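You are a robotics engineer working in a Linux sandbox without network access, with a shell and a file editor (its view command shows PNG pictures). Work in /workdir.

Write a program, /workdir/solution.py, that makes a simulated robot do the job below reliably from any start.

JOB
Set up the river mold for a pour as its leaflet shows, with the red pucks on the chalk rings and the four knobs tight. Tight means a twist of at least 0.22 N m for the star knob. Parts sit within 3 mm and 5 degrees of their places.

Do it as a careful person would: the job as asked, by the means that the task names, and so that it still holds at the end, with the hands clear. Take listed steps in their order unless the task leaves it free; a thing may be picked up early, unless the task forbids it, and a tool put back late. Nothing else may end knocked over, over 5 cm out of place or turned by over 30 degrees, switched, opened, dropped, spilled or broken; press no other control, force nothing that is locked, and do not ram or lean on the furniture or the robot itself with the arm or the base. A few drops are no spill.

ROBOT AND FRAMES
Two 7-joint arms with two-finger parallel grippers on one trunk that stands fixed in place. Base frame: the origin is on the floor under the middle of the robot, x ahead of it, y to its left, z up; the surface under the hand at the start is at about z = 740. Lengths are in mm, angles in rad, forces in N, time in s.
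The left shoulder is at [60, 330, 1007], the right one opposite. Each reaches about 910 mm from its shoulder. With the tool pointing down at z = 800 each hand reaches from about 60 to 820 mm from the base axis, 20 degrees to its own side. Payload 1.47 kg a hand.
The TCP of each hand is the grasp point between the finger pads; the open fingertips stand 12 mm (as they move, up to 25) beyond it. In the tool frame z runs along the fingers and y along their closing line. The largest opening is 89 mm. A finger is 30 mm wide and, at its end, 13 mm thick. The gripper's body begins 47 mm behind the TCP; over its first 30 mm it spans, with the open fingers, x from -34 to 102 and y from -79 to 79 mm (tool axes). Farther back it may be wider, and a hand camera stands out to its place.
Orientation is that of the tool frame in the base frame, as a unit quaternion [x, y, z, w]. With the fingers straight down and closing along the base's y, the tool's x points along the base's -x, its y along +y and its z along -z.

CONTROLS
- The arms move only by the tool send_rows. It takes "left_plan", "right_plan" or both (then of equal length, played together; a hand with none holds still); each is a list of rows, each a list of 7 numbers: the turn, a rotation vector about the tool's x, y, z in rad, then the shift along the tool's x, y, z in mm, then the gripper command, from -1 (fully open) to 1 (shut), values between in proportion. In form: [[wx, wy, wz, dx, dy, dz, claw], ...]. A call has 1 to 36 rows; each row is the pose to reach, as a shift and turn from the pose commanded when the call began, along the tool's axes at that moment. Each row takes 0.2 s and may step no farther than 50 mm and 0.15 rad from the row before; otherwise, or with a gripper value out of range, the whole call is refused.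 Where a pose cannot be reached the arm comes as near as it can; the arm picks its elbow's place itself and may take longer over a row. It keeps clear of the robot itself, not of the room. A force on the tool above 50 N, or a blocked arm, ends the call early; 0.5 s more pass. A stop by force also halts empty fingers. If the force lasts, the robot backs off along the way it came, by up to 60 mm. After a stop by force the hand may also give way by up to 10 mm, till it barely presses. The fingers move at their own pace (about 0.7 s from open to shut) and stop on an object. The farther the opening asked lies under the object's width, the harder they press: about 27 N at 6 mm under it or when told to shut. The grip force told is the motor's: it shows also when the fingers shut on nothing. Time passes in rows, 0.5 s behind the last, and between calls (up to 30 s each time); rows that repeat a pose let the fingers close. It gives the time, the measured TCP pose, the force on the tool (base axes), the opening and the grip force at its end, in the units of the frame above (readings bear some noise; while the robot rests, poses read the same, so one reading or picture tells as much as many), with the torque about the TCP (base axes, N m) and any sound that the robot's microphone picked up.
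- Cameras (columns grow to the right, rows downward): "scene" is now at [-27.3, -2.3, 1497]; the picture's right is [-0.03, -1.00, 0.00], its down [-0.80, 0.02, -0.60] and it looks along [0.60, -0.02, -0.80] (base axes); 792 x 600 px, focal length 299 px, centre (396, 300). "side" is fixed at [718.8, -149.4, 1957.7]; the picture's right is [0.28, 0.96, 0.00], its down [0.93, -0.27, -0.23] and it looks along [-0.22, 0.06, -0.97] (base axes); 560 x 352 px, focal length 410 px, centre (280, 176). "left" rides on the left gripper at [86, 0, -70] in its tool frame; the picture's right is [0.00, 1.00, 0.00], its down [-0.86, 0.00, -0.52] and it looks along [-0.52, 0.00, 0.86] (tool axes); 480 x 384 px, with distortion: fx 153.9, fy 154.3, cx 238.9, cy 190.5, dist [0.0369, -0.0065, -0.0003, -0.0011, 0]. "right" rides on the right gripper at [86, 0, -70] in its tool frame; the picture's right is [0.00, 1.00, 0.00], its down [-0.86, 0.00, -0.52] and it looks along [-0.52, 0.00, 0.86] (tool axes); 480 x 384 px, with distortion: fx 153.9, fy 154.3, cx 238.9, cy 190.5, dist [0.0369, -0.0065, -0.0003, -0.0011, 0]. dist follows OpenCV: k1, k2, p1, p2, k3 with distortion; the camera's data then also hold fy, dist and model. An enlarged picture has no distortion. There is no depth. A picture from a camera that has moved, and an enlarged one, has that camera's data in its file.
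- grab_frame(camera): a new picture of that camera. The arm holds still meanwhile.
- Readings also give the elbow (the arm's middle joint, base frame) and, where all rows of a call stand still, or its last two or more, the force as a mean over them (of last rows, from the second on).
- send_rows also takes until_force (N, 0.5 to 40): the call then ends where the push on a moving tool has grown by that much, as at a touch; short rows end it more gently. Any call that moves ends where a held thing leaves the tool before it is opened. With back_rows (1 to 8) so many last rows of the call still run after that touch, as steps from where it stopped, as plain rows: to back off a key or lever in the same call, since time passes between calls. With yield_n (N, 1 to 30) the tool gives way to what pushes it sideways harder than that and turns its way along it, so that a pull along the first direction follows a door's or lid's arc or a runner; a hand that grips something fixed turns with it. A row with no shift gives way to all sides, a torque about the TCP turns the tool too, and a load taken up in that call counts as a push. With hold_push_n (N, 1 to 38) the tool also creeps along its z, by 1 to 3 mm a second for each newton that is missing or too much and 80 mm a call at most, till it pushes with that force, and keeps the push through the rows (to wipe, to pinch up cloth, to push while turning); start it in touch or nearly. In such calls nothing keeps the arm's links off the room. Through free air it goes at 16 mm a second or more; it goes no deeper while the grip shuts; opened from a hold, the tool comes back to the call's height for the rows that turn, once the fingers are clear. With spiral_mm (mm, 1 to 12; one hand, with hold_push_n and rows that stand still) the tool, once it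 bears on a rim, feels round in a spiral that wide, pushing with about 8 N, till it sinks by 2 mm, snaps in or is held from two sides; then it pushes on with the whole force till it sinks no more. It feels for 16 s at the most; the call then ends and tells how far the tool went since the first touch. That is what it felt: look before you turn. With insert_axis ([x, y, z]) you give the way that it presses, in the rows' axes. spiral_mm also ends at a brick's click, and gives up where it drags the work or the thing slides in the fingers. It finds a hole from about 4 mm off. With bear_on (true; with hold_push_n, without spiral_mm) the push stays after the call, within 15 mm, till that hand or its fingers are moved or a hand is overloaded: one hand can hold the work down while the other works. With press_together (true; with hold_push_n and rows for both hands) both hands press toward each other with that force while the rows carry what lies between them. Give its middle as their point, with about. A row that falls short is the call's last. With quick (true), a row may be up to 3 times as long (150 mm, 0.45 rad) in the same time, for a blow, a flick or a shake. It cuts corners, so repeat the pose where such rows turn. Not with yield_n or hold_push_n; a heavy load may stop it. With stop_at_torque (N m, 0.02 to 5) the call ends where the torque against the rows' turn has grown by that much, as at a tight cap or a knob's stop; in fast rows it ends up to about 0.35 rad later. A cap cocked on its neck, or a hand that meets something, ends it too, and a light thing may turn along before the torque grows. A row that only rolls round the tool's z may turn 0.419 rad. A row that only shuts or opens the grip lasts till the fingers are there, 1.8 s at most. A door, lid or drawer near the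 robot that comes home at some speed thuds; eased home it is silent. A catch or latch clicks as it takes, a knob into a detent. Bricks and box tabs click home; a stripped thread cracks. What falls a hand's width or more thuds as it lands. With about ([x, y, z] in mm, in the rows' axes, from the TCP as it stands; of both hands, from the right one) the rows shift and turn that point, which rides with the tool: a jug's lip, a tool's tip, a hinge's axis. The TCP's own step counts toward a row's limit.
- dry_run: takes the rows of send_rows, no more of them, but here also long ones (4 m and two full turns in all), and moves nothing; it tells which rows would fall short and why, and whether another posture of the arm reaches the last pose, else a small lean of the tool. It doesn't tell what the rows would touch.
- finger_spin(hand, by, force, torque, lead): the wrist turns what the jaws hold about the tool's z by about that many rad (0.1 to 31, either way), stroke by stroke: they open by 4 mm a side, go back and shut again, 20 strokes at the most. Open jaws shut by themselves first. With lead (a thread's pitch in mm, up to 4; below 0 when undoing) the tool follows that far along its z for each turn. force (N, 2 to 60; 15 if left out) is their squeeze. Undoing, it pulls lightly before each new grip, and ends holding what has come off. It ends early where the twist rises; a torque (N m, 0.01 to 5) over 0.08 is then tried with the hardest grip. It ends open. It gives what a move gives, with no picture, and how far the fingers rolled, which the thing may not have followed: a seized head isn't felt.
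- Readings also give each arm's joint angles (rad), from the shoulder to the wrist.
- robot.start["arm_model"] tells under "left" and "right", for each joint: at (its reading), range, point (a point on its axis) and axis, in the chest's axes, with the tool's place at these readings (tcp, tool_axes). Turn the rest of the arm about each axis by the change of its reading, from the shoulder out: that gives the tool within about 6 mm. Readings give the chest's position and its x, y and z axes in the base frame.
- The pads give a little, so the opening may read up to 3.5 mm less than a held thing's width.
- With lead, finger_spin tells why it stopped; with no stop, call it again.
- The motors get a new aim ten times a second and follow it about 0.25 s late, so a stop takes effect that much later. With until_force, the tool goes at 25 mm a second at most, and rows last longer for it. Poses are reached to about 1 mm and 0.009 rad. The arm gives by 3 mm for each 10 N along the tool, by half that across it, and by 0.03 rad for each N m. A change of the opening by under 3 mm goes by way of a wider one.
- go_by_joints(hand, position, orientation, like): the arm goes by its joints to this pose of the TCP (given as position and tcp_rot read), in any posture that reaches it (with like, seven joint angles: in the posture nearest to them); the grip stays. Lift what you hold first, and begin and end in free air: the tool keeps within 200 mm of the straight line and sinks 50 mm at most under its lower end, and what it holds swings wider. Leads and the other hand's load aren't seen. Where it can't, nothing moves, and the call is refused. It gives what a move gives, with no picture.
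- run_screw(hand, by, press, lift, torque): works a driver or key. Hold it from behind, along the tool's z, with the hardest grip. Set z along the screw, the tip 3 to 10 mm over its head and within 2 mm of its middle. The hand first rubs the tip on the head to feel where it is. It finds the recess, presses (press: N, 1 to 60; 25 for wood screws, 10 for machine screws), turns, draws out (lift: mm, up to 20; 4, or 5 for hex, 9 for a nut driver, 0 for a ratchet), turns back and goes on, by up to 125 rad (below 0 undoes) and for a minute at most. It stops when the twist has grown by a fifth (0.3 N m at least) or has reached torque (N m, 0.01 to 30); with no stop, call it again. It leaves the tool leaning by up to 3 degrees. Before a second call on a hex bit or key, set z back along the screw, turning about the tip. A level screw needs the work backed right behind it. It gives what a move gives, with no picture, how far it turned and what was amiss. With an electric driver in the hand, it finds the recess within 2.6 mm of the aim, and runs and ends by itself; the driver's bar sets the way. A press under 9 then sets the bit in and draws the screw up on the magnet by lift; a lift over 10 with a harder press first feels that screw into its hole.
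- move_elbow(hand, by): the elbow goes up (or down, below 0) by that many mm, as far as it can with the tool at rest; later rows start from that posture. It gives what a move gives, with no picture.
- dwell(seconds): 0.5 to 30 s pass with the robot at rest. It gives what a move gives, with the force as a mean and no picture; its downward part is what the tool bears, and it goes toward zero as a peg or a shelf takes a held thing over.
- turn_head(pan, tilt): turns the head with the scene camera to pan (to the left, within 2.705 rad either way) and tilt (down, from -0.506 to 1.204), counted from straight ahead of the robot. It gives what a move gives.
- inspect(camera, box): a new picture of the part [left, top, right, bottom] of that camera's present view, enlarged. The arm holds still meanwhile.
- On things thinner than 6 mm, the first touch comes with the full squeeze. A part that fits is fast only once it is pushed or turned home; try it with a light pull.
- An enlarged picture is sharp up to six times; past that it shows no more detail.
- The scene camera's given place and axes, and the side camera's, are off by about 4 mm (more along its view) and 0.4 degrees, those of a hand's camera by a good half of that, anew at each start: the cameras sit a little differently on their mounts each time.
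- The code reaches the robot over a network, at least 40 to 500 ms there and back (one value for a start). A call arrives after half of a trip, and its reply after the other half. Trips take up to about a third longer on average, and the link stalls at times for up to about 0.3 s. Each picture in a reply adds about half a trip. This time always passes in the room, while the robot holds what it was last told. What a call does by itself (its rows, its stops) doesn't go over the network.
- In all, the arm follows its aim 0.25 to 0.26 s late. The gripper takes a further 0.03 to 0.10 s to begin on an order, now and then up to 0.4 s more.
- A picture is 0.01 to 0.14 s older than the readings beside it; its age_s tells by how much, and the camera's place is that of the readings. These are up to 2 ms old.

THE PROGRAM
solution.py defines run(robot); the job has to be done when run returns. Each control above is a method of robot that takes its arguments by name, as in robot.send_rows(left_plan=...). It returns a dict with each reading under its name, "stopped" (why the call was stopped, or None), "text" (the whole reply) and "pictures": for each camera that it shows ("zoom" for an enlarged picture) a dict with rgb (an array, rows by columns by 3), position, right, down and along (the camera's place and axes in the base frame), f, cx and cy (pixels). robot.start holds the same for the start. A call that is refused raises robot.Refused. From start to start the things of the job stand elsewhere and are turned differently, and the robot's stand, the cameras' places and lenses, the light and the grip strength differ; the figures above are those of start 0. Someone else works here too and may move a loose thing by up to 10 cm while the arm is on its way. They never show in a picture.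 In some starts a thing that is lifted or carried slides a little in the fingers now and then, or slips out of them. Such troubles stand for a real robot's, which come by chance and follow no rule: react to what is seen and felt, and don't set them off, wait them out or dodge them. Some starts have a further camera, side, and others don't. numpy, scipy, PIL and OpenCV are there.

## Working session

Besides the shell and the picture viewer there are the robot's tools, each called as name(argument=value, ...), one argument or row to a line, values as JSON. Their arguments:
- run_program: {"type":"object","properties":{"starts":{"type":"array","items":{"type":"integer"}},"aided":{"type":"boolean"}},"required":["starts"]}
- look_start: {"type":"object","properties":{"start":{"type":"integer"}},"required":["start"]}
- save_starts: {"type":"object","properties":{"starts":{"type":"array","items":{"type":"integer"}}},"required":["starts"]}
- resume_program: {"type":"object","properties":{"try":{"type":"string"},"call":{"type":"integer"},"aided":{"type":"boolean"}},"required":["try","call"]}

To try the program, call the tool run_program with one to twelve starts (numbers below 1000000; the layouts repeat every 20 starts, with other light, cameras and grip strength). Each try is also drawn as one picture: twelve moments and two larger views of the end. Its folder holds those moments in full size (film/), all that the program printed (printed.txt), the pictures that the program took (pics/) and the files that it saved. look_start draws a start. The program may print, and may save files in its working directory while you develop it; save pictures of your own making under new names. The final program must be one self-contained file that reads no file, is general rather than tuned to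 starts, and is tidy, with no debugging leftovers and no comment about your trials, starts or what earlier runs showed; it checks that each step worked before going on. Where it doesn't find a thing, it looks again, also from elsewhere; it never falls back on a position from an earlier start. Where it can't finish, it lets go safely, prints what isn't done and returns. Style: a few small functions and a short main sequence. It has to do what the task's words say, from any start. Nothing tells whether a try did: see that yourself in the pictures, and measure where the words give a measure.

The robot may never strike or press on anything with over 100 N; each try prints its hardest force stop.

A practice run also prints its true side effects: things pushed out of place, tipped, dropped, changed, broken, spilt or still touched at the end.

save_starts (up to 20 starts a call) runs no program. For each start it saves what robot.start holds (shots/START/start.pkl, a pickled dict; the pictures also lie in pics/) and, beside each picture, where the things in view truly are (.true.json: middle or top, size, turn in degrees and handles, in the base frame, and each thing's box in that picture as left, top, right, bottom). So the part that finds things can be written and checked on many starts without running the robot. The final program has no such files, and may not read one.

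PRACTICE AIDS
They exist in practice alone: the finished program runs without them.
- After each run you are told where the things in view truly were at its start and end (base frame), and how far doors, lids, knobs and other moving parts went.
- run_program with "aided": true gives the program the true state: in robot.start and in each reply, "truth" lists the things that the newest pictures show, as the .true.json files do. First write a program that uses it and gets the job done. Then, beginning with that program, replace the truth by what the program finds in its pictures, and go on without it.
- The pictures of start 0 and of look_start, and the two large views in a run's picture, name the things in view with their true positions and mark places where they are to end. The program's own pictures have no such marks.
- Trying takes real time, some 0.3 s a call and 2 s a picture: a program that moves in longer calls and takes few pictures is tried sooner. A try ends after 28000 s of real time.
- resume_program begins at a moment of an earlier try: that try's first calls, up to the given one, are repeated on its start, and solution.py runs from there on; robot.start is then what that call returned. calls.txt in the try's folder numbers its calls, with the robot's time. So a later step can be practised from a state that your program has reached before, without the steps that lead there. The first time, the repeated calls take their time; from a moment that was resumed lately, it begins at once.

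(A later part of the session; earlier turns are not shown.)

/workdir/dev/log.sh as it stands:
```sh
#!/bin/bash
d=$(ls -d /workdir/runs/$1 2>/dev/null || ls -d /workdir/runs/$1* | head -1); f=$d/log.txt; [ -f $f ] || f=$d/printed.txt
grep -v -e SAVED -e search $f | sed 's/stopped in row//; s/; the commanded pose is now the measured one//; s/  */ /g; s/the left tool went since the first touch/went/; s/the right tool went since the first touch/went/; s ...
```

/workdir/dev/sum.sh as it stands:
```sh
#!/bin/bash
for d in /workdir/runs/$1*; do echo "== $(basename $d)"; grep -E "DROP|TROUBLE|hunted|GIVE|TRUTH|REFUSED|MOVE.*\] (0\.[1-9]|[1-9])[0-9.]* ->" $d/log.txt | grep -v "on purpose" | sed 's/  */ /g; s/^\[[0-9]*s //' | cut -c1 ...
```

run_program(
  starts=[1,3,5,8,9,11,14,16],
  aided=true,
)

```text
start 1: the program ran to its end; ended at 1272 s after 928 calls; force stops 1, the hardest at 50 N; side effects: none; picture: runs/024_start1/film.png
truly, at the start (base frame, mm): long mold wall middle [540.0, 229.0, 762.0], turned 7.0 degrees; short mold wall middle [483.0, 425.0, 762.0], turned -3.0 degrees; walnut slab middle [524.0, -208.0, 751.0], turned -2.0 degrees; clamp bar middle [494.0, -382.0, 748.0], turned 85.0 degrees; long mold wall middle [561.0, 313.0, 762.0], turned 10.0 degrees; short mold wall middle [736.0, 441.0, 762.0], turned -156.0 degrees; walnut slab middle [539.0, -293.0, 751.0], turned -180.0 degrees; clamp bar middle [621.0, -506.0, 748.0], turned -48.0 degrees; hold-down puck middle [396.0, 450.0, 751.0], turned -164.0 degrees; hold-down puck middle [555.0, 506.0, 751.0], turned 45.0 degrees; hold-down puck middle [605.0, 399.0, 751.0], turned 73.0 degrees; hold-down puck middle [410.0, 519.0, 751.0], turned 51.0 degrees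; bubble level middle [593.0, 452.0, 747.0], turned -160.0 degrees; star knob middle [706.0, 169.0, 750.0], turned 2.0 degrees; star knob middle [702.0, 81.0, 750.0], turned 45.0 degrees; star knob middle [699.0, -91.0, 750.0], turned -153.0 degrees
truly, at the end (base frame, mm): long mold wall middle [581.0, 20.0, 775.0], turned 90.0 degrees; short mold wall middle [515.0, -116.0, 775.0], turned -90.0 degrees; walnut slab middle [550.0, 20.0, 770.0], turned 90.0 degrees; clamp bar middle [515.0, 95.0, 811.0], turned 90.0 degrees; long mold wall middle [449.0, 20.0, 775.0], turned -90.0 degrees; short mold wall middle [515.0, 156.0, 775.0], turned -90.0 degrees; walnut slab middle [478.0, 20.0, 770.0], turned -90.0 degrees; clamp bar middle [516.0, -55.0, 811.0], turned 90.0 degrees; hold-down puck middle [470.0, 93.0, 792.0], turned 166.0 degrees; hold-down puck middle [559.0, -56.0, 792.0], turned 99.0 degrees; hold-down puck middle [469.0, -56.0, 792.0], turned -17.0 degrees; hold-down puck middle [560.0, 93.0, 792.0], turned 1.0 degrees; bubble level middle [422.0, 20.0, 761.0], turned 151.0 degrees; star knob middle [605.0, 95.0, 836.0], turned -127.0 degrees; star knob middle [605.0, -55.0, 836.0], turned 18.0 degrees; star knob middle [425.0, 95.0, 836.0], turned -125.0 degrees
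Trying again: a long wall is not where it was.
Trying again: dropped on purpose.
Trying again: a short wall is not where it was.
Trying again: dropped on purpose.
Trying again: dropped on purpose.
Trying again: dropped on purpose.
Trying again: the fingers did not get down to a knob.

start 3: the program ran to its end; ended at 1252 s after 955 calls; force stops 0; side effects: none; picture: runs/024_start3/film.png
truly, at the start (base frame, mm): long mold wall middle [505.0, 135.0, 762.0], turned 0.0 degrees; short mold wall middle [498.0, 401.0, 762.0], turned 10.0 degrees; walnut slab middle [709.0, -336.0, 751.0], turned 2.0 degrees; clamp bar middle [512.0, -489.0, 748.0], turned -97.0 degrees; long mold wall middle [592.0, 206.0, 762.0], turned 2.0 degrees; short mold wall middle [670.0, 331.0, 762.0], turned -131.0 degrees; walnut slab middle [502.0, -418.0, 751.0], turned 179.0 degrees; clamp bar middle [476.0, -581.0, 748.0], turned -75.0 degrees; hold-down puck middle [440.0, 304.0, 751.0], turned -106.0 degrees; hold-down puck middle [375.0, 398.0, 751.0], turned 81.0 degrees; hold-down puck middle [594.0, 92.0, 751.0], turned -91.0 degrees; hold-down puck middle [401.0, 173.0, 751.0], turned -170.0 degrees; bubble level middle [567.0, 271.0, 747.0], turned -170.0 degrees; star knob middle [642.0, 37.0, 750.0], turned -88.0 degrees; star knob middle [685.0, -27.0, 750.0], turned 85.0 degrees; star knob middle [610.0, -168.0, 750.0], turned -5.0 degrees
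truly, at the end (base frame, mm): 
Trying again: dropped on purpose.
Trying again: dropped on purpose.
Trying again: dropped on purpose.
Stopped: no hand finds a way to bring a knob to its place.
Not done: knob, 1 of 4 not in place.
Not done: level, 1 of 1 not in place.

start 5: the program ran to its end; ended at 1236 s after 962 calls; force stops 1, the hardest at 66 N; side effects: none; picture: runs/024_start5/film.png
truly, at the start (base frame, mm): long mold wall middle [507.0, 114.0, 762.0], turned 0.0 degrees; short mold wall middle [475.0, 213.0, 762.0], turned -83.0 degrees; walnut slab middle [456.0, -285.0, 751.0], turned -6.0 degrees; clamp bar middle [449.0, -456.0, 748.0], turned -95.0 degrees; long mold wall middle [472.0, 157.0, 762.0], turned 2.0 degrees; short mold wall middle [680.0, 365.0, 762.0], turned -53.0 degrees; walnut slab middle [517.0, -380.0, 751.0], turned 175.0 degrees; clamp bar middle [545.0, -584.0, 748.0], turned -140.0 degrees; hold-down puck middle [425.0, 371.0, 751.0], turned 167.0 degrees; hold-down puck middle [380.0, 291.0, 751.0], turned 121.0 degrees; hold-down puck middle [592.0, 232.0, 751.0], turned -37.0 degrees; hold-down puck middle [356.0, 352.0, 751.0], turned -168.0 degrees; bubble level middle [575.0, 381.0, 747.0], turned -54.0 degrees; star knob middle [642.0, -300.0, 750.0], turned 1.0 degrees; star knob middle [627.0, -96.0, 750.0], turned 160.0 degrees; star knob middle [610.0, -21.0, 750.0], turned -115.0 degrees
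truly, at the end (base frame, mm): long mold wall middle [531.0, -80.0, 775.0], turned 90.0 degrees; short mold wall middle [465.0, -216.0, 775.0], turned -90.0 degrees; walnut slab middle [428.0, -80.0, 770.0], turned -90.0 degrees; clamp bar middle [464.0, -5.0, 811.0], turned -90.0 degrees; long mold wall middle [399.0, -80.0, 775.0], turned -90.0 degrees; short mold wall middle [465.0, 56.0, 775.0], turned -90.0 degrees; walnut slab middle [502.0, -80.0, 770.0], turned 90.0 degrees; clamp bar middle [466.0, -155.0, 811.0], turned -90.0 degrees; hold-down puck middle [419.0, -154.0, 792.0], turned 77.0 degrees; hold-down puck middle [509.0, -155.0, 792.0], turned 91.0 degrees; hold-down puck middle [420.0, -5.0, 792.0], turned -78.0 degrees; hold-down puck middle [509.0, -5.0, 792.0], turned 113.0 degrees; bubble level middle [372.0, -80.0, 761.0], turned -161.0 degrees; star knob middle [555.0, -155.0, 836.0], turned 18.0 degrees; star knob middle [375.0, -5.0, 836.0], turned -56.0 degrees; star knob middle [555.0, -5.0, 836.0], turned 90.0 degrees
Trying again: dropped on purpose.
Trying again: dropped on purpose.
Trying again: dropped on purpose.
Trying again: dropped on purpose.
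Trying again: dropped on purpose.
Trying again: a hand was stopped on its way.
Trying again: dropped on purpose.

start 8: the program ran to its end; ended at 1183 s after 892 calls; force stops 0; side effects: none; picture: runs/024_start8/film.png
truly, at the start (base frame, mm): long mold wall middle [501.0, 161.0, 762.0], turned 0.0 degrees; short mold wall middle [299.0, 398.0, 762.0], turned 161.0 degrees; walnut slab middle [396.0, -230.0, 751.0], turned 3.0 degrees; clamp bar middle [460.0, -432.0, 748.0], turned -82.0 degrees; long mold wall middle [455.0, 237.0, 762.0], turned 0.0 degrees; short mold wall middle [655.0, 330.0, 762.0], turned -38.0 degrees; walnut slab middle [476.0, -354.0, 751.0], turned 177.0 degrees; clamp bar middle [409.0, -557.0, 748.0], turned -112.0 degrees; hold-down puck middle [290.0, 156.0, 751.0], turned 38.0 degrees; hold-down puck middle [363.0, 280.0, 751.0], turned -42.0 degrees; hold-down puck middle [533.0, 380.0, 751.0], turned -162.0 degrees; hold-down puck middle [383.0, 338.0, 751.0], turned -111.0 degrees; bubble level middle [514.0, 321.0, 747.0], turned -150.0 degrees; star knob middle [672.0, 217.0, 750.0], turned 48.0 degrees; star knob middle [622.0, -47.0, 750.0], turned -38.0 degrees; star knob middle [609.0, 72.0, 750.0], turned -68.0 degrees
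truly, at the end (base frame, mm): long mold wall middle [485.0, -29.0, 776.0], turned 90.0 degrees; short mold wall middle [415.0, 106.0, 775.0], turned 90.0 degrees; walnut slab middle [451.0, -29.0, 770.0], turned 90.0 degrees; clamp bar middle [416.0, 46.0, 811.0], turned -90.0 degrees; long mold wall middle [349.0, -30.0, 775.0], turned -90.0 degrees; short mold wall middle [415.0, -166.0, 775.0], turned -90.0 degrees; walnut slab middle [379.0, -30.0, 770.0], turned -90.0 degrees; clamp bar middle [414.0, -105.0, 811.0], turned -90.0 degrees; hold-down puck middle [369.0, 47.0, 792.0], turned 79.0 degrees; hold-down puck middle [370.0, -105.0, 792.0], turned -81.0 degrees; hold-down puck middle [460.0, 47.0, 792.0], turned 154.0 degrees; hold-down puck middle [459.0, -104.0, 792.0], turned -161.0 degrees; bubble level middle [514.0, 321.0, 747.0], turned -150.0 degrees; star knob middle [673.0, 215.0, 750.0], turned 49.0 degrees; star knob middle [456.0, -10.0, 791.0], turned -134.0 degrees; star knob middle [609.0, 72.0, 750.0], turned -68.0 degrees
Trying again: a hand was stopped on its way.
Trying again: dropped on purpose.
Trying again: a short wall is not where it was.
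Trying again: dropped on purpose.
Trying again: a puck is not where it was.
Trying again: dropped on purpose.
Stopped: no hand finds a way to bring a long wall to its place.
Not done: long wall, 1 of 2 not in place.
Not done: knob, 4 of 4 not in place.
Not done: level, 1 of 1 not in place.

start 9: the program ran to its end; ended at 1240 s after 597 calls; force stops 0; side effects: pm puck1 on the floor; picture: runs/024_start9/film.png
truly, at the start (base frame, mm): long mold wall middle [429.0, 113.0, 762.0], turned -91.0 degrees; short mold wall middle [528.0, 60.0, 762.0], turned -81.0 degrees; walnut slab middle [610.0, -350.0, 751.0], turned -7.0 degrees; clamp bar middle [626.0, -523.0, 748.0], turned -94.0 degrees; long mold wall middle [606.0, 134.0, 762.0], turned -2.0 degrees; short mold wall middle [667.0, 232.0, 762.0], turned 143.0 degrees; walnut slab middle [616.0, -452.0, 751.0], turned 179.0 degrees; clamp bar middle [692.0, -589.0, 748.0], turned -85.0 degrees; hold-down puck middle [654.0, 80.0, 751.0], turned -161.0 degrees; hold-down puck middle [491.0, 261.0, 751.0], turned -59.0 degrees; hold-down puck middle [620.0, 327.0, 751.0], turned -65.0 degrees; hold-down puck middle [486.0, 333.0, 751.0], turned 68.0 degrees; bubble level middle [796.0, 134.0, 747.0], turned 165.0 degrees; star knob middle [551.0, 243.0, 750.0], turned -107.0 degrees; star knob middle [778.0, -143.0, 750.0], turned -105.0 degrees; star knob middle [716.0, -136.0, 750.0], turned 112.0 degrees
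truly, at the end (base frame, mm): long mold wall middle [631.0, -130.0, 775.0], turned 90.0 degrees; short mold wall middle [565.0, 6.0, 775.0], turned -90.0 degrees; walnut slab middle [602.0, -130.0, 770.0], turned 90.0 degrees; clamp bar middle [626.0, -523.0, 748.0], turned -94.0 degrees; long mold wall middle [499.0, -130.0, 775.0], turned -90.0 degrees; short mold wall middle [565.0, -266.0, 775.0], turned -90.0 degrees; walnut slab middle [528.0, -129.0, 770.0], turned -90.0 degrees; clamp bar middle [692.0, -589.0, 748.0], turned -85.0 degrees; hold-down puck middle [521.0, -205.0, 792.0], turned 169.0 degrees; hold-down puck middle [157.0, 496.0, 13.0], turned 26.0 degrees; hold-down puck middle [610.0, -55.0, 792.0], turned -105.0 degrees; hold-down puck middle [521.0, -55.0, 792.0], turned 28.0 degrees; bubble level middle [796.0, 134.0, 747.0], turned 165.0 degrees; star knob middle [553.0, 243.0, 750.0], turned -103.0 degrees; star knob middle [778.0, -143.0, 750.0], turned -105.0 degrees; star knob middle [716.0, -136.0, 750.0], turned 112.0 degrees
Trying again: dropped on purpose.
Trying again: dropped on purpose.
Stopped: a puck is not to be found.
Not done: puck, 1 of 4 not in place.
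Not done: clamp bar, 2 of 2 not in place.
Not done: knob, 4 of 4 not in place.
Not done: level, 1 of 1 not in place.

start 11: the program ran to its end; ended at 3056 s after 1568 calls; force stops 0; side effects: none; picture: runs/024_start11/film.png
truly, at the start (base frame, mm): long mold wall middle [518.0, 251.0, 762.0], turned -3.0 degrees; short mold wall middle [394.0, 385.0, 762.0], turned -81.0 degrees; walnut slab middle [452.0, -222.0, 751.0], turned 0.0 degrees; clamp bar middle [531.0, -504.0, 748.0], turned 70.0 degrees; long mold wall middle [515.0, 310.0, 762.0], turned 0.0 degrees; short mold wall middle [450.0, 544.0, 762.0], turned -103.0 degrees; walnut slab middle [484.0, -315.0, 751.0], turned 175.0 degrees; clamp bar middle [450.0, -394.0, 748.0], turned 82.0 degrees; hold-down puck middle [613.0, 440.0, 751.0], turned -159.0 degrees; hold-down puck middle [454.0, 455.0, 751.0], turned -133.0 degrees; hold-down puck middle [332.0, 165.0, 751.0], turned 42.0 degrees; hold-down puck middle [350.0, 516.0, 751.0], turned 53.0 degrees; bubble level middle [396.0, 440.0, 747.0], turned -136.0 degrees; star knob middle [513.0, 401.0, 750.0], turned 134.0 degrees; star knob middle [732.0, -208.0, 750.0], turned -72.0 degrees; star knob middle [624.0, -139.0, 750.0], turned 120.0 degrees
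truly, at the end (base frame, mm): long mold wall middle [531.0, 20.0, 775.0], turned 90.0 degrees; short mold wall middle [465.0, -116.0, 775.0], turned -90.0 degrees; walnut slab middle [501.0, 20.0, 770.0], turned 90.0 degrees; clamp bar middle [466.0, -55.0, 811.0], turned -90.0 degrees; long mold wall middle [399.0, 21.0, 775.0], turned -90.0 degrees; short mold wall middle [465.0, 156.0, 775.0], turned -90.0 degrees; walnut slab middle [429.0, 20.0, 770.0], turned -90.0 degrees; clamp bar middle [464.0, 96.0, 811.0], turned 90.0 degrees; hold-down puck middle [420.0, 96.0, 792.0], turned 161.0 degrees; hold-down puck middle [509.0, -55.0, 792.0], turned 167.0 degrees; hold-down puck middle [420.0, -54.0, 792.0], turned -138.0 degrees; hold-down puck middle [510.0, 96.0, 792.0], turned -7.0 degrees; bubble level middle [396.0, 440.0, 747.0], turned -136.0 degrees; star knob middle [555.0, -55.0, 836.0], turned 91.0 degrees; star knob middle [375.0, 95.0, 836.0], turned 90.0 degrees; star knob middle [626.0, -155.0, 757.0], turned 167.0 degrees
Trying again: dropped on purpose.
Trying again: dropped on purpose.
Trying again: a short wall does not go into its place.
Trying again: dropped on purpose.
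Trying again: a hand was stopped on its way.
Trying again: dropped on purpose.
Trying again: a hand was stopped as it rose.
Stopped: a knob is not to be found.
Not done: knob, 1 of 4 not in place.
Not done: level, 1 of 1 not in place.

start 14: the program ran to its end; ended at 2505 s after 1959 calls; force stops 0; side effects: none; picture: runs/024_start14/film.png
truly, at the start (base frame, mm): long mold wall middle [590.0, 79.0, 762.0], turned 7.0 degrees; short mold wall middle [393.0, 278.0, 762.0], turned 170.0 degrees; walnut slab middle [597.0, -327.0, 751.0], turned -3.0 degrees; clamp bar middle [495.0, -520.0, 748.0], turned -90.0 degrees; long mold wall middle [555.0, 137.0, 762.0], turned 0.0 degrees; short mold wall middle [735.0, 194.0, 762.0], turned -75.0 degrees; walnut slab middle [598.0, -432.0, 751.0], turned 2.0 degrees; clamp bar middle [593.0, -650.0, 748.0], turned -25.0 degrees; hold-down puck middle [381.0, 10.0, 751.0], turned 102.0 degrees; hold-down puck middle [651.0, 253.0, 751.0], turned 168.0 degrees; hold-down puck middle [512.0, 183.0, 751.0], turned 24.0 degrees; hold-down puck middle [449.0, 177.0, 751.0], turned -116.0 degrees; bubble level middle [577.0, 297.0, 747.0], turned -113.0 degrees; star knob middle [377.0, -54.0, 750.0], turned -131.0 degrees; star knob middle [656.0, -256.0, 750.0], turned -161.0 degrees; star knob middle [664.0, -53.0, 750.0], turned -11.0 degrees
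truly, at the end (base frame, mm): long mold wall middle [449.0, -130.0, 775.0], turned -90.0 degrees; short mold wall middle [514.0, -266.0, 775.0], turned 90.0 degrees; walnut slab middle [478.0, -131.0, 770.0], turned -90.0 degrees; clamp bar middle [495.0, -520.0, 748.0], turned -90.0 degrees; long mold wall middle [581.0, -130.0, 775.0], turned -90.0 degrees; short mold wall middle [515.0, 6.0, 775.0], turned -90.0 degrees; walnut slab middle [551.0, -129.0, 770.0], turned 90.0 degrees; clamp bar middle [593.0, -650.0, 748.0], turned -25.0 degrees; hold-down puck middle [585.0, 160.0, 751.0], turned 122.0 degrees; hold-down puck middle [640.0, 71.0, 751.0], turned 154.0 degrees; hold-down puck middle [469.0, -55.0, 792.0], turned -16.0 degrees; hold-down puck middle [470.0, -207.0, 792.0], turned -138.0 degrees; bubble level middle [577.0, 297.0, 747.0], turned -113.0 degrees; star knob middle [377.0, -54.0, 750.0], turned -131.0 degrees; star knob middle [656.0, -256.0, 750.0], turned -161.0 degrees; star knob middle [664.0, -53.0, 750.0], turned -11.0 degrees
Trying again: dropped on purpose.
Trying again: a hand was stopped on its way.
Trying again: dropped on purpose.
Trying again: a short wall has slipped from the fingers.
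Trying again: dropped on purpose.
Trying again: dropped on purpose.
Not done: puck, 2 of 4 not in place.
Not done: clamp bar, 2 of 2 not in place.
Not done: knob, 4 of 4 not in place.
Not done: level, 1 of 1 not in place.

start 16: the program ran to its end; ended at 2191 s after 1321 calls; force stops 0; side effects: none; picture: runs/024_start16/film.png
truly, at the start (base frame, mm): long mold wall middle [514.0, 194.0, 762.0], turned -6.0 degrees; short mold wall middle [385.0, 432.0, 762.0], turned 47.0 degrees; walnut slab middle [587.0, -271.0, 751.0], turned 173.0 degrees; clamp bar middle [589.0, -542.0, 748.0], turned 96.0 degrees; long mold wall middle [528.0, 244.0, 762.0], turned 3.0 degrees; short mold wall middle [626.0, 414.0, 762.0], turned -33.0 degrees; walnut slab middle [523.0, -394.0, 751.0], turned 178.0 degrees; clamp bar middle [461.0, -477.0, 748.0], turned -84.0 degrees; hold-down puck middle [589.0, 309.0, 751.0], turned -112.0 degrees; hold-down puck middle [523.0, 374.0, 751.0], turned -2.0 degrees; hold-down puck middle [328.0, 325.0, 751.0], turned -14.0 degrees; hold-down puck middle [476.0, 330.0, 751.0], turned 178.0 degrees; bubble level middle [671.0, 103.0, 747.0], turned 96.0 degrees; star knob middle [612.0, 99.0, 750.0], turned 88.0 degrees; star knob middle [649.0, 28.0, 750.0], turned -9.0 degrees; star knob middle [645.0, -47.0, 750.0], turned -68.0 degrees
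truly, at the end (base frame, mm): long mold wall middle [399.0, -29.0, 775.0], turned -90.0 degrees; short mold wall middle [465.0, 107.0, 775.0], turned -90.0 degrees; walnut slab middle [501.0, -28.0, 770.0], turned 90.0 degrees; clamp bar middle [464.0, 45.0, 811.0], turned 90.0 degrees; long mold wall middle [531.0, -30.0, 775.0], turned 90.0 degrees; short mold wall middle [465.0, -166.0, 775.0], turned -90.0 degrees; walnut slab middle [429.0, -29.0, 770.0], turned -90.0 degrees; clamp bar middle [464.0, -104.0, 811.0], turned -90.0 degrees; hold-down puck middle [420.0, 45.0, 792.0], turned -101.0 degrees; hold-down puck middle [508.0, -105.0, 792.0], turned -51.0 degrees; hold-down puck middle [421.0, -104.0, 792.0], turned -64.0 degrees; hold-down puck middle [508.0, 45.0, 792.0], turned 128.0 degrees; bubble level middle [371.0, -30.0, 761.0], turned 155.0 degrees; star knob middle [375.0, -105.0, 836.0], turned 83.0 degrees; star knob middle [555.0, -105.0, 836.0], turned 163.0 degrees; star knob middle [505.0, 55.0, 829.0], turned -108.0 degrees
Trying again: dropped on purpose.
Trying again: dropped on purpose.
Trying again: dropped on purpose.
Trying again: dropped on purpose.
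Trying again: dropped on purpose.
Trying again: the fingers missed a knob.
Trying again: dropped on purpose.
Trying again: a level is not where it was.
Trying again: the fingers missed a level.
```

```bash
cd /workdir; dev/sum.sh 024 | cut -c1-130 | awk '!s[$0]++' | awk '/hunted/ && $5+0<0.6 && $4+0<0.6 {next} {print}' | sed 's/TRUTH/T/' | awk '{k=$0; sub(/^#[0-9]*\] /,"",k)} !u[k]++' | head -150
```

```text
== 024_start1
#40] TROUBLE a long wall is not where it was
#60] DROP long wall 0.39 [568.3 153.4 909.5]
#92] hunted long wall 0.93 [563.5 154.86 779.69] 0.0 16
#218] TROUBLE a short wall is not where it was
#360] DROP (lean) wall [580.43 19.2 797. ]
#363] T long mold wall [585.0, 20.0, 776.0] 90.0 tilt 11
#363] MOVE long wall left [588.22 19.92 796.78] 0.1 -> [580.17 19.61 797. ] 16.1
#443] DROP puck 0.14 [587.7 435.9 896.7]
#575] DROP clamp bar 0.0 [ 494.4 -383.8 892.2]
#688] DROP knob 0.0 [707.4 172.8 893.9]
#728] hunted knob 0.73 [718.52 12.25 756.49] 1.56 207
#728] T star knob [720.0, 12.0, 757.0] 153.0 tilt 90
#788] MOVE knob right [714.03 3.31 756.6 ] 1.56 -> [444.21 309.63 766. ] 4.5
#798] TROUBLE the fingers did not get down to a knob
#801] MOVE knob right [714.96 3.58 756.6 ] 1.56 -> [444.21 309.63 766. ] 4.4
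#816] REFUSED swing [713.9 3.3 906.9] [ 0.22 0.44 -0.87] [429.22 298.47 888.45] [ 0.7 0.52 -0.5 ] [ 1.2 0.68 0. 1.84 0. -0.2 0.89]
== 024_start11
#48] DROP long wall 0.83 [433.3 65.1 908.3]
#72] hunted long wall 0.85 [430.16 57.93 782.46] 0.0 13
#153] DROP short wall 0.26 [424.2 337.1 909.4]
#331] TROUBLE a short wall does not go into its place
#418] T long mold wall [533.0, 20.0, 775.0] 90.0 tilt 7
#418] T long mold wall [395.0, 21.0, 776.0] -90.0 tilt 12
#418] MOVE long wall right [535.47 19.81 796.78] 0.1 -> [530.28 19.96 797. ] 3.1
#438] MOVE long wall left [390.48 20.15 796.21] 0.19 -> [398.28 19.97 797. ] 3.6
#628] DROP (lean) wall [395.57 19.33 797. ]
#631] T long mold wall [395.0, 20.0, 776.0] -90.0 tilt 11
#631] MOVE long wall right [390.8 19.58 796.21] 0.19 -> [398.28 19.97 797. ] 16.5
#837] DROP clamp bar 0.77 [ 518.2 -148.2 892.1]
#861] hunted clamp bar 1.03 [ 513.7 -185.57 753. ] 1.57 279
#995] T clamp bar [515.0, -185.0, 753.0] 177.0 tilt 90
#995] T star knob [631.0, -154.0, 757.0] 171.0 tilt 90
#1023] MOVE clamp bar right [ 514.2 -177.58 753. ] 1.57 -> [385. 18.49 937.82] 3.5
#1038] TROUBLE a hand was stopped on its way
#1212] DROP knob 0.01 [ 731.3 -204.4 895.3]
#1236] hunted knob 1.1 [ 671.29 -141.13 753.07] 0.72 341
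#1334] T star knob [671.0, -141.0, 753.0] 16.0 tilt 43
#1392] MOVE knob right [ 666.47 -145.61 760.6 ] 0.72 -> [ 464.27 -205.03 766. ] 3.2
#1408] TROUBLE a hand was stopped as it rose
#1564] GIVE UP a knob is not to be found
== 024_start14
#50] hunted knob 0.93 [664.14 -52.59 750. ] 0.0 11
#65] DROP long wall 0.12 [550.7 102.6 908.4]
#89] hunted long wall 0.95 [563.07 17.25 762.73] 1.57 15
#89] T long mold wall [564.0, 17.0, 765.0] 5.0 tilt 90
#1346] hunted long wall 0.94 [446.13 67.59 746. ] 1.57 419
#1346] T long mold wall [445.0, 67.0, 746.0] 0.0 tilt 90
#1374] MOVE long wall right [564.84 -4.68 762.73] 1.57 -> [475. 30.33 945.79] 7.4
#1458] MOVE drag long wall right [446.09 89.59 746. ] 1.57 -> [474.38 117.87 746. ] 2.6
#1469] MOVE long wall left [473.4 119.61 746. ] 1.57 -> [475. -30.33 945.79] 3.6
#1567] DROP short wall 0.28 [441.6 218.3 908.6]
#1586] hunted short wall 1.09 [438.99 215.7 746. ] 1.57 483
#1586] T short mold wall [440.0, 215.0, 746.0] -55.0 tilt 90
#1622] MOVE short wall left [426.37 233.72 746. ] 1.57 -> [475. -30.33 945.79] 3.8
#1657] TROUBLE a short wall has slipped from the fingers
#1716] DROP slab 0.73 [ 576.3 -178.6 892. ]
#1740] hunted slab 1.27 [ 563.81 -215.12 806.84] 0.0 521
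#1850] DROP (lean) wall [ 579.58 -129.97 797. ]
#1904] DROP puck 0.46 [598.6 97.9 898. ]
== 024_start16
#85] DROP long wall 0.07 [534.6 225.9 906.6]
#137] DROP short wall 0.39 [638.4 177.7 907.7]
#161] hunted short wall 1.28 [633.91 133.53 757.31] 1.54 39
#281] T short mold wall [635.0, 134.0, 757.0] -121.0 tilt 87
#281] T star knob [601.0, 81.0, 751.0] 83.0 tilt 10
#308] MOVE short wall left [648.1 116.73 758.03] 1.54 -> [385. -30.33 945.79] 4.0
#458] DROP slab 0.48 [ 569.2 -164.4 894.3]
#482] hunted slab 1.26 [ 532.4 -144.2 806.97] 0.0 116
#538] DROP (lean) wall [397.9 -30.13 797. ]
#600] DROP puck 0.33 [482.2 237.5 895.5]
#619] hunted puck 1.32 [490.76 266.09 753.1 ] 1.57 152
#619] T hold-down puck [491.0, 266.0, 753.0] 152.0 tilt 90
#699] MOVE puck left [495.98 275.78 753.1 ] 1.57 -> [393.96 259.98 768. ] 3.1
#713] REFUSED swing [493.6 271.8 893.2] [-0.23 -0.44 -0.87] [ 40.46 334.94 888.45] [ 0.66 0.56 -0.5 ] [ 2.52 -0.48 0. 2.93 0. 1.74
#928] DROP knob 0.1 [624.1 5.1 894.2]
#952] hunted knob 0.91 [683.37 -80.1 750. ] 3.14 258
#952] T star knob [682.0, -79.0, 750.0] 28.0 tilt 180
#988] MOVE knob right [683.37 -80.1 740. ] 3.14 -> [430. 36.18 945. ] 5.2
#1002] TROUBLE the fingers missed a knob
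#1023] hunted knob 0.96 [682.71 -81.05 750. ] 3.14 276
#1023] T star knob [684.0, -81.0, 750.0] 27.0 tilt 180
#1023] MOVE knob right [682.71 -81.05 740. ] 3.14 -> [430. 36.18 945. ] 5.5
#1116] DROP level 0.0 [667.4 105. 895.7]
#1140] hunted level 0.86 [676.15 105.96 753. ] 2.53 304
#1140] T bubble level [676.0, 107.0, 747.0] -168.0 tilt 180
#1140] MOVE level left [678.23 109.76 746.88] 2.53 -> [430. -33.39 945. ] 5.4
#1147] TROUBLE a level is not where it was
#1169] hunted level 0.95 [675.08 106.33 747.5 ] 3.14 308
#1169] MOVE level left [675.08 106.33 740. ] 3.14 -> [430. -33.39 945. ] 5.1
#1198] TROUBLE the fingers missed a level
#1236] hunted level 1.06 [685.45 100.46 747.5 ] 3.14 322
#1236] T bubble level [686.0, 101.0, 747.0] -167.0 tilt 180
#1236] MOVE level left [685.45 100.46 740. ] 3.14 -> [430. -33.39 945. ] 5.2
#1318] T star knob [505.0, 55.0, 829.0] -108.0 tilt 180
== 024_start3
#78] DROP long wall 0.0 [505.6 134.8 908.1]
#102] hunted long wall 1.28 [504.1 124.32 746. ] 1.57 23
#102] T long mold wall [503.0, 124.0, 746.0] -1.0 tilt 90
#102] MOVE drag long wall left [503.71 102.32 746. ] 1.57 -> [464.48 146.32 746. ] 2.6
#112] MOVE drag long wall right [465.86 147.28 746. ] 1.57 -> [425.08 103.28 746. ] 2.6
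#124] MOVE drag long wall left [426.16 103.92 746. ] 1.57 -> [386.87 147.92 746. ] 2.6
#136] MOVE drag long wall left [387.91 148.07 746. ] 1.57 -> [363.25 104.08 746. ] 2.6
#172] MOVE long wall left [364.86 105.78 746. ] 1.57 -> [475. -30.33 945.79] 3.6
#309] DROP short wall 0.12 [653.7 290.5 908.7]
#333] hunted short wall 1.3 [669.94 296.77 746. ] 1.57 83
#333] T short mold wall [669.0, 296.0, 746.0] -143.0 tilt 90
#333] MOVE short wall left [652.22 283.72 746. ] 1.57 -> [475. -30.33 945.79] 3.8
#546] DROP (lean) wall [399.46 -80.25 797. ]
#549] T long mold wall [396.0, -80.0, 776.0] -90.0 tilt 11
#549] MOVE long wall left [392.02 -79.61 796.21] 0.19 -> [398.98 -79.76 797. ] 16.5
#569] MOVE long wall left [399.02 -80.18 797.31] 0.1 -> [398.98 -79.76 797. ] 16.1
#840] DROP knob 0.64 [ 439.9 -101.1 894.2]
#864] hunted knob 0.61 [ 469.22 -135.76 787.02] 1.37 249
#951] GIVE UP no hand finds a way to bring a knob to its place
== 024_start5
#77] DROP long wall 0.0 [507.7 114.1 910. ]
#199] DROP slab 0.55 [ 487. -227.8 892.5]
#218] hunted slab 0.99 [ 485.44 -284.52 771.43] 3.14 59
#218] T walnut slab [486.0, -285.0, 773.0] -165.0 tilt 180
#218] MOVE slab right [ 485.44 -284.52 760.43] 3.14 -> [460. 28.68 945.05] 8.5
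#378] DROP puck 0.05 [442.4 358.2 895. ]
#666] DROP knob 0.57 [470.7 -21.7 894.2]
#690] hunted knob 0.85 [503.87 -61.78 792.9 ] 3.14 199
#690] T star knob [504.0, -61.0, 791.0] -176.0 tilt 180
#705] DROP knob 0.26 [563.2 -57.7 893.8]
#729] hunted knob 0.91 [652.67 -77.83 753.05] 0.75 203
#729] T star knob [653.0, -79.0, 753.0] -116.0 tilt 43
#757] MOVE knob left [503.87 -61.78 782.9 ] 3.14 -> [430. -36.18 945. ] 6.6
#841] MOVE knob right [652.6 -84.61 760.4 ] 0.75 -> [534.19 145.9 766. ] 5.8
#918] DROP level 0.0 [570. 378.3 895.3]
== 024_start8
#64] hunted long wall 1.36 [453.12 227.29 746. ] 1.57 13
#64] T long mold wall [453.0, 227.0, 746.0] -4.0 tilt 90
#100] MOVE long wall left [451.51 205.35 746. ] 1.57 -> [475. -30.33 945.79] 3.6
#205] DROP short wall 0.0 [658.8 329.1 910.7]
#229] hunted short wall 1.15 [665.05 292.09 746. ] 1.57 59
#229] T short mold wall [665.0, 292.0, 746.0] 67.0 tilt 90
#312] MOVE short wall left [645.58 302.33 746. ] 1.57 -> [475. -30.33 945.79] 4.1
#375] hunted short wall 1.19 [664.26 290.61 746. ] 1.57 111
#375] T short mold wall [663.0, 290.0, 746.0] 32.0 tilt 90
#375] MOVE short wall left [644.77 300.83 746. ] 1.57 -> [385. -30.33 945.79] 3.7
#471] DROP slab 0.55 [ 448.1 -188.3 848.5]
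#597] DROP (lean) wall [480.77 -29.05 797. ]
#600] T long mold wall [485.0, -30.0, 776.0] 90.0 tilt 12
#600] MOVE long wall left [490.51 -29.22 796.21] 0.19 -> [481.25 -29.15 797. ] 16.5
#667] TROUBLE a puck is not where it was
#867] DROP knob 0.56 [447.3 -8.9 894.1]
#891] hunted knob 0.99 [455.6 -9.36 792.41] 3.14 257
#891] T long mold wall [485.0, -29.0, 776.0] 90.0 tilt 11
```

```bash
cd /workdir && grep -E "MOVE|TROUBLE|DROP" runs/024_start14/log.txt | sed 's/  */ /g' | cut -c1-130 | awk 'NR<16 || (NR>44 && NR<54)'; for s in 5 8 11 14; do echo "--- $s"; dev/log.sh 024_start$s | grep -v review | grep -B4 "stopped on its way"; done
```

```text
[110s #50] MOVE long wall left [554.67 137.43 784. ] 0.0 -> [ 448.1 -129.47 797. ] 2.8
[144s #65] DROP long wall 0.12 [550.7 102.6 908.4]
[146s #66] TROUBLE dropped on purpose
[204s #89] MOVE long wall right [589. 79.18 784. ] 0.0 -> [584.29 95.41 784. ] 2.6
[247s #117] MOVE long wall left [585.15 95.29 784. ] 0.0 -> [584.29 95.41 784. ] 2.6
[285s #149] MOVE long wall right [583.5 95.57 784. ] 0.0 -> [444.29 95.54 784. ] 2.6
[324s #181] MOVE long wall right [442.94 96.67 784. ] 0.0 -> [514.29 95.48 784. ] 2.6
[359s #210] MOVE long wall left [513.43 95.38 784. ] 0.0 -> [584.29 95.41 784. ] 2.6
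[396s #242] MOVE long wall left [584.07 96.34 784. ] 0.0 -> [584.29 95.41 784. ] 2.6
[425s #271] MOVE long wall left [584.3 94.73 784. ] 0.0 -> [514.29 95.48 784. ] 2.6
[458s #300] MOVE long wall left [513.53 94.46 784. ] 0.0 -> [514.29 95.48 784. ] 2.6
[490s #329] MOVE long wall left [514.72 96.11 784. ] 0.0 -> [514.29 95.48 784. ] 2.6
[519s #358] MOVE long wall right [511. 94.77 784. ] 0.0 -> [514.29 95.48 784. ] 2.6
[555s #390] MOVE long wall left [514.85 95.04 784. ] 0.0 -> [444.29 95.54 784. ] 2.6
[594s #422] MOVE long wall right [446.11 96.16 784. ] 0.0 -> [514.29 95.48 784. ] 2.6
[1613s #1323] TROUBLE a hand was stopped on its way
[1668s #1346] MOVE puck left [380.6 10.6 762. ] 0.0 -> [584.35 160.41 762. ] 3.8
[1718s #1374] MOVE long wall right [564.84 -4.68 762.73] 1.57 -> [475. 30.33 945.79] 7.4
[1781s #1426] MOVE long wall right [ 513.78 -129.14 803. ] 0.0 -> [ 580.1 -129.58 797. ] 2.6
[1817s #1458] MOVE drag long wall right [446.09 89.59 746. ] 1.57 -> [474.38 117.87 746. ] 2.6
[1835s #1469] MOVE long wall left [473.4 119.61 746. ] 1.57 -> [475. -30.33 945.79] 3.6
[1899s #1519] MOVE long wall left [583.49 94.4 784. ] 0.0 -> [ 448.1 -129.47 797. ] 2.8
[1936s #1551] MOVE short wall left [392.98 278.92 784. ] 0.0 -> [514.22 6.48 797. ] 2.8
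[1956s #1567] DROP short wall 0.28 [441.6 218.3 908.6]
--- 5
[1031s #781] sight knob 0.52 [ -0.1 0.6 0.3 -40.8 -4.5 -0.1] 219
[1033s #784] at grasp [ 0.5 -0.2 0.6 3.2 -2.3 -1.9]
[1035s #785] width 35.0
[1045s #792] > right stopped (right hand): the force on the tool passed its limit at 66 N (the readings are from after the stop) [-0.1, 3.4, 3.5] [0.04, 0.11, -0.12]
[1045s #792] TROUBLE a hand was stopped on its way
--- 8
[75s #39] sight long wall 0.86 [ 0.8 -0.5 0. 0. 0. -1.7] 11
[78s #42] at grasp [ 0.8 0.3 2.5 2. -2. 0.4]
[79s #43] width 11.7
[83s #46] > left stopped (left hand): the held thing left the tool [0.2, -0.6, -0.3] [0.02, 0.03, 0.03]
[83s #46] TROUBLE a hand was stopped on its way
--- 11
[1571s #1031] sight clamp bar 0.57 [-0.5 -0. -0.6 -0. 0.4 0. ] 310
[1574s #1034] at grasp [-0.6 -1.3 -0.8 2. -0.1 3.5]
[1575s #1035] width 15.9
[1578s #1038] > right stopped (right hand): the held thing left the tool [0.0, -0.1, -0.5] [0.04, 0.01, 0.01]
[1578s #1038] TROUBLE a hand was stopped on its way
--- 14
[1608s #1319] at grasp [ 0.1 -2. 0.9 2. -2. 1.1]
[1610s #1320] width 11.8
[1612s #1322] > right heard: thud [0.3, 0.1, 0.0] [0.0, -0.02, 0.0]
[1613s #1323] > right stopped (right hand): the held thing left the tool [2.1, 1.0, -0.1] [-0.03, 0.09, 0.0]
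[1613s #1323] TROUBLE a hand was stopped on its way
```

```bash
cd /workdir && dev/log.sh 024_start5 | grep -v review | sed -n '/#757\]/,/#841\]/p'; echo; dev/log.sh 024_start16 | grep -v review | sed -n '/#988\]/,/#1023\]/p;/#1169\]/,/#1318\]/p' | grep -v TRUTH | cut -c1-150; echo; dev/log.sh 024_start8 | sed -n '/#600\] MOVE/,$p' | grep -E "long wall|#6[0-2]"
```

```text
[997s #757] check 0.71 0.71 moved [ 0.2 -0.2 -0.2 0. 0.1 -4.9] 213 off [-0.3 -0.2 -0.1 -3.5 0.6 -2.7] at [ 374.04 -153.88 845.87]
[997s #757] MOVE knob left [503.87 -61.78 782.9 ] 3.14 -> [430. -36.18 945. ] 6.6
[1010s #764] sight knob 0.61 [ 1.4 0.4 0. 0. -0. -22.8] 214
[1012s #766] sight knob 0.57 [ 0.5 -0.4 0. 0. -0. -2.6] 215
[1015s #769] at grasp [-0.1 -0.3 -1.3 -2. -2. 2.5]
[1016s #770] width 18.1
[1022s #773] watch 0.51 0.51 moved [-0.3 -0.6 2.6 0.1 0. -3.1] 217 off [-0.2 -1.1 2.6 -1. -0.9 -4.3]
[1027s #779] sight knob 0.52 [-0.1 0.9 -0.1 70. 7.7 0.1] 218
[1031s #781] sight knob 0.52 [ -0.1 0.6 0.3 -40.8 -4.5 -0.1] 219
[1033s #784] at grasp [ 0.5 -0.2 0.6 3.2 -2.3 -1.9]
[1035s #785] width 35.0
[1045s #792] > right stopped (right hand): the force on the tool passed its limit at 66 N (the readings are from after the stop) [-0.1, 3.4, 3.5] [0.04, 0.11, -0.12]
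[1045s #792] TROUBLE a hand was stopped on its way
[1050s #794] watch 0.63 0.63 moved [ 0.2 0.6 0.3 -0.1 -0.1 -0.1] 221 off [ -0.9 0.7 122.5 -0.1 -0.6 3.7]
[1056s #798] watch 0.59 0.59 moved [ 0. -0.1 -0.2 -0.1 -0.1 0.4] 223 off [-0.7 -0.2 5.5 -1.4 -2.8 -3.1]
[1058s #802] watch 0.61 0.61 moved [-0.4 -0. -0.4 -0.2 -0. 2.1] 225 off [ 0.6 0.1 -0.3 -1.3 -1.2 -3.3]
[1062s #808] part at [394.82 146. 759.66]
[1068s #811] TRUTH star knob [653.0, -79.0, 753.0] -116.0 tilt 43
[1068s #811] MOVE knob left [394.74 145.61 760. ] 0.0 -> [554.24 -4.09 846. ] 2.6
[1076s #818] sight knob 0.69 [0.7 0.8 0. 0. 0. 2.1] 226
[1081s #820] sight knob 0.67 [ 1. -0.5 0. 0. 0. 3.6] 227
[1084s #823] at grasp [ 1.2 -0. 2.4 2. 0.4 -1.8]
[1085s #824] width 34.1
[1090s #827] watch 0.60 0.60 moved [-1.1 -0.7 0. 0.1 -0.1 30. ] 229 off [-1.6 -0.2 37.6 0.7 3.6 33.3]
[1092s #831] watch 0.64 0.64 moved [ 0. 0.1 -0.1 0.1 -0.1 -0.3] 231 off [-0.6 -0.2 11.4 2.3 -3.2 -4.4]
[1094s #835] > left 5 (left hand): touch [-1.3, -0.5, 0.1] [0.0, 0.04, -0.03]
[1094s #835] watch 0.60 0.60 moved [ 0.4 -0. 0.8 0.1 -0.1 16.1] 233 off [-0.2 0. -0.5 -5. -2.2 11.1]
[1098s #841] check 0.62 0.62 moved [ 0. -0.1 0.3 0.1 -0.2 -5.1] 235 off [-0.1 -0. -0.2 -4.9 -2.4 6. ] at [554.11 -4.1 845.79]

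[1624s #988] check 0.68 0.68 moved [ 0.5 0.3 -0.5 0. -0.1 -4.7] 272 off [ 0.1 0.1 -0.6 4.7 2.4 -41.8] at [ 374.01 -104.92 845.4 ]
[1624s #988] MOVE knob right [683.37 -80.1 740. ] 3.14 -> [430. 36.18 945. ] 5.2
[1630s #993] sight knob 0.48 [ 0.6 -0.6 -0. -0. 0. -57. ] 273
[1635s #995] sight knob 0.43 [ 0.5 -0.7 -0. 0. -0. 38.7] 274
[1637s #998] at grasp [-0.5 -0.1 0.9 -3.5 -2. -1.5]
[1638s #999] width 23.6
[1642s #1002] TROUBLE the fingers missed a knob
[1642s #1002] part at [681.67 -79.81 740. ]
[1696s #1023] hunted knob 0.96 [682.71 -81.05 750. ] 3.14 276
[1956s #1169] hunted level 0.95 [675.08 106.33 747.5 ] 3.14 308
[1956s #1169] MOVE level left [675.08 106.33 740. ] 3.14 -> [430. -33.39 945. ] 5.1
[1978s #1174] sight level 0.58 [ 1.2 -1.3 -0. 0. 0. 0. ] 309
[1983s #1176] sight level 0.81 [-0.5 1.1 0. 0. 0. 0. ] 310
[1986s #1179] at grasp [-0.3 0.3 1.7 0. 0. -1. ]
[1986s #1180] width 25.7
[1992s #1183] watch 0.29 0.29 moved [2.8 1.3 2.6 0. 0. 0. ] 312 off [ 2.6 0.8 3. 0.4 -0.3 1.3]
[2001s #1189] sight level 0.32 [ -0.1 0.2 2.5 -18.5 -13.4 -0. ] 313
[2004s #1191] sight level 0.32 [ 0.3 -0.5 -0.4 -10.8 -7.8 -0. ] 314
[2007s #1194] at grasp [-0.3 -2.7 -0.8 7.7 -3.8 1.2]
[2008s #1195] width 0.0
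[2011s #1198] TROUBLE the fingers missed a level
[2019s #1201] watch 0.30 0.30 moved [-4. -2.5 -1.9 -0. 0. -0. ] 316 off [ -1.9 0.5 -122.4 2.8 2.8 -3.9]
[2025s #1205] watch 0.26 0.26 moved [-0.1 0.5 0. 0. 0. 0. ] 318 off [-1.5 0.3 -8. -3.7 -0.2 4.5]
[2027s #1209] > left 4 (left hand): touch [0.2, 0.1, 0.8] [-0.02, 0.02, -0.01]
[2027s #1209] watch 0.30 0.30 moved [ 0.9 -0.9 -0.1 -0. -0. -0. ] 320 off [ 2.3 -1.4 -0.3 -3.2 0.6 6. ]
[2031s #1215] part at [677.32 107.85 740.3 ]
[2080s #1236] hunted level 1.06 [685.45 100.46 747.5 ] 3.14 322
[2080s #1236] MOVE level left [685.45 100.46 740. ] 3.14 -> [430. -33.39 945. ] 5.2
[2102s #1241] sight level 0.72 [-0.3 -0.4 -0. 0. -0. 0. ] 323
[2107s #1243] sight level 0.6 [ 0.3 -0.1 -0. 0. -0. 0. ] 324
[2109s #1246] at grasp [ 0.7 1.4 1.1 -0.3 -4.5 0.7]
[2110s #1247] width 26.0
[2116s #1250] watch 0.59 0.59 moved [ 0.1 0.7 0.1 -0.1 0. -0. ] 326 off [-0.1 0. -0.9 -1. 2.6 -3. ]
[2124s #1256] sight level 0.67 [-0.7 1. 1.4 46.3 33.9 0. ] 327
[2127s #1258] sight level 0.53 [ -0.7 0.9 0.1 -21.4 -15.7 -0. ] 328
[2130s #1261] at grasp [-1.8 -0.5 -0.4 -0.2 -1.3 -1. ]
[2131s #1262] width 25.6
[2142s #1269] watch 0.65 0.65 moved [ 0.6 0.6 -2. 0. -0.2 -0. ] 330 off [ 0.5 -1.1 120.1 -0.3 -4.4 4.5]
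[2148s #1273] watch 0.60 0.60 moved [-0.4 0.3 -0.4 0. -0. -0. ] 332 off [-0.8 0.7 4.2 0.4 -1.5 -0.5]
[2150s #1277] watch 0.64 0.64 moved [ 0.1 -0.1 -0.1 0. -0.1 -0. ] 334 off [-0.7 0.5 1.7 3.4 0.7 -0.4]
[2154s #1283] check 0.84 0.84 moved [-0.1 -0.6 -1.6 0. -0.2 -0. ] 336 off [-0.7 -0.1 0.1 3.4 0.6 -0.4] at [393.36 260.37 755.06]
[2154s #1283] MOVE level right [393.36 260.37 755. ] 0.0 -> [370.9 -30.01 771. ] 9.3
[2158s #1289] sight level 0.65 [ 0.5 0.3 0. 0. 0. -0. ] 337
[2163s #1291] sight level 0.8 [ 0. -0.3 0. 0. 0. -0. ] 338
[2166s #1294] at grasp [ 0.1 -0.1 1.9 -3.7 -0.9 6.8]
[2167s #1295] width 26.2
[2172s #1298] watch 0.88 0.88 moved [-0.4 0.4 2.1 -0. -0.1 0. ] 340 off [ -1.1 0.8 109.7 -0. -3.5 3. ]
[2178s #1302] watch 0.84 0.84 moved [ 0.3 -0. 0.2 -0. -0.1 -0. ] 342 off [ 1.9 -1.5 9.7 0.3 5.2 1.7]
[2180s #1306] > right 4 (right hand): touch [0.3, -0.5, 1.1] [-0.04, 0.0, 0.01]
[2180s #1306] watch 0.91 0.91 moved [-0.3 0. -0.4 -0. -0.1 -0. ] 344 off [-0.2 -0.2 0.5 0.1 -1.7 -8. ]
[2184s #1312] check 0.88 0.88 moved [-0.7 -0. 0.2 -0. -0. 0. ] 346 off [-0.9 -0.2 -1.9 0.1 -1.7 -8. ] at [370.03 -30.19 769.14]

[846s #600] MOVE long wall left [490.51 -29.22 796.21] 0.19 -> [481.25 -29.15 797. ] 16.5
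[855s #607] sight long wall 0.86 [ 0.1 0.8 -0.1 0. -0.2 -1.3] 172
[858s #609] sight long wall 0.98 [-0.6 0.9 -0.2 0. -0.1 -0.3] 173
[862s #612] at grasp [-0.1 -0.2 -0.5 -4.5 -1.3 0.6]
[863s #613] width 12.0
[864s #614] > left 4 (left hand): touch [0.9, -1.6, -0.1] [-0.17, -0.02, 0.0]
[864s #614] watch 0.87 0.87 moved [ 0.8 0.1 1.4 0. -2. -0.2] 175 off [ 0.4 -2.4 -0.7 36.3 0.1 0.6]
[868s #620] check 0.74 0.74 moved [-0.2 2.4 0.5 -0. -0.3 -0.9] 177 off [ 0.1 0. -0.1 36.2 -0.2 -0.3] at [481.24 -29. 796.85]
[868s #620] MOVE puck left [383.41 339.01 762. ] 0.0 -> [ 459.69 -103.69 803. ] 4.4
[877s #626] sight puck 0.73 [ 0.8 -0.8 -0. 0. 0. -0. ] 178
[881s #628] sight puck 0.92 [-0.2 -0.6 0. 0. 0. 0. ] 179
[921s #670] review long wall seated 0.84 0.84 [ 0.1 -0. -0. 0. 0. 0.1]
[921s #670] review long wall seated 0.86 0.86 [-0.2 0.1 0. 0. 0. 0.2]
[1032s #788] review long wall seated 0.84 0.84 [ 0.1 -0. 0. 0. 0. 0.1]
[1032s #788] review long wall seated 0.81 0.81 [ 0.2 -0.2 -0.2 100. -0. -0.1]
[1125s #873] review long wall seated 0.91 0.89 [ 0. -8.2 -0.8 190. 0.1 0.8]
[1125s #873] review long wall seated 0.81 0.8 [ 0.2 -0.2 -0.2 100. -0. -0.1]
[1170s #891] GIVE UP no hand finds a way to bring a long wall to its place
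```

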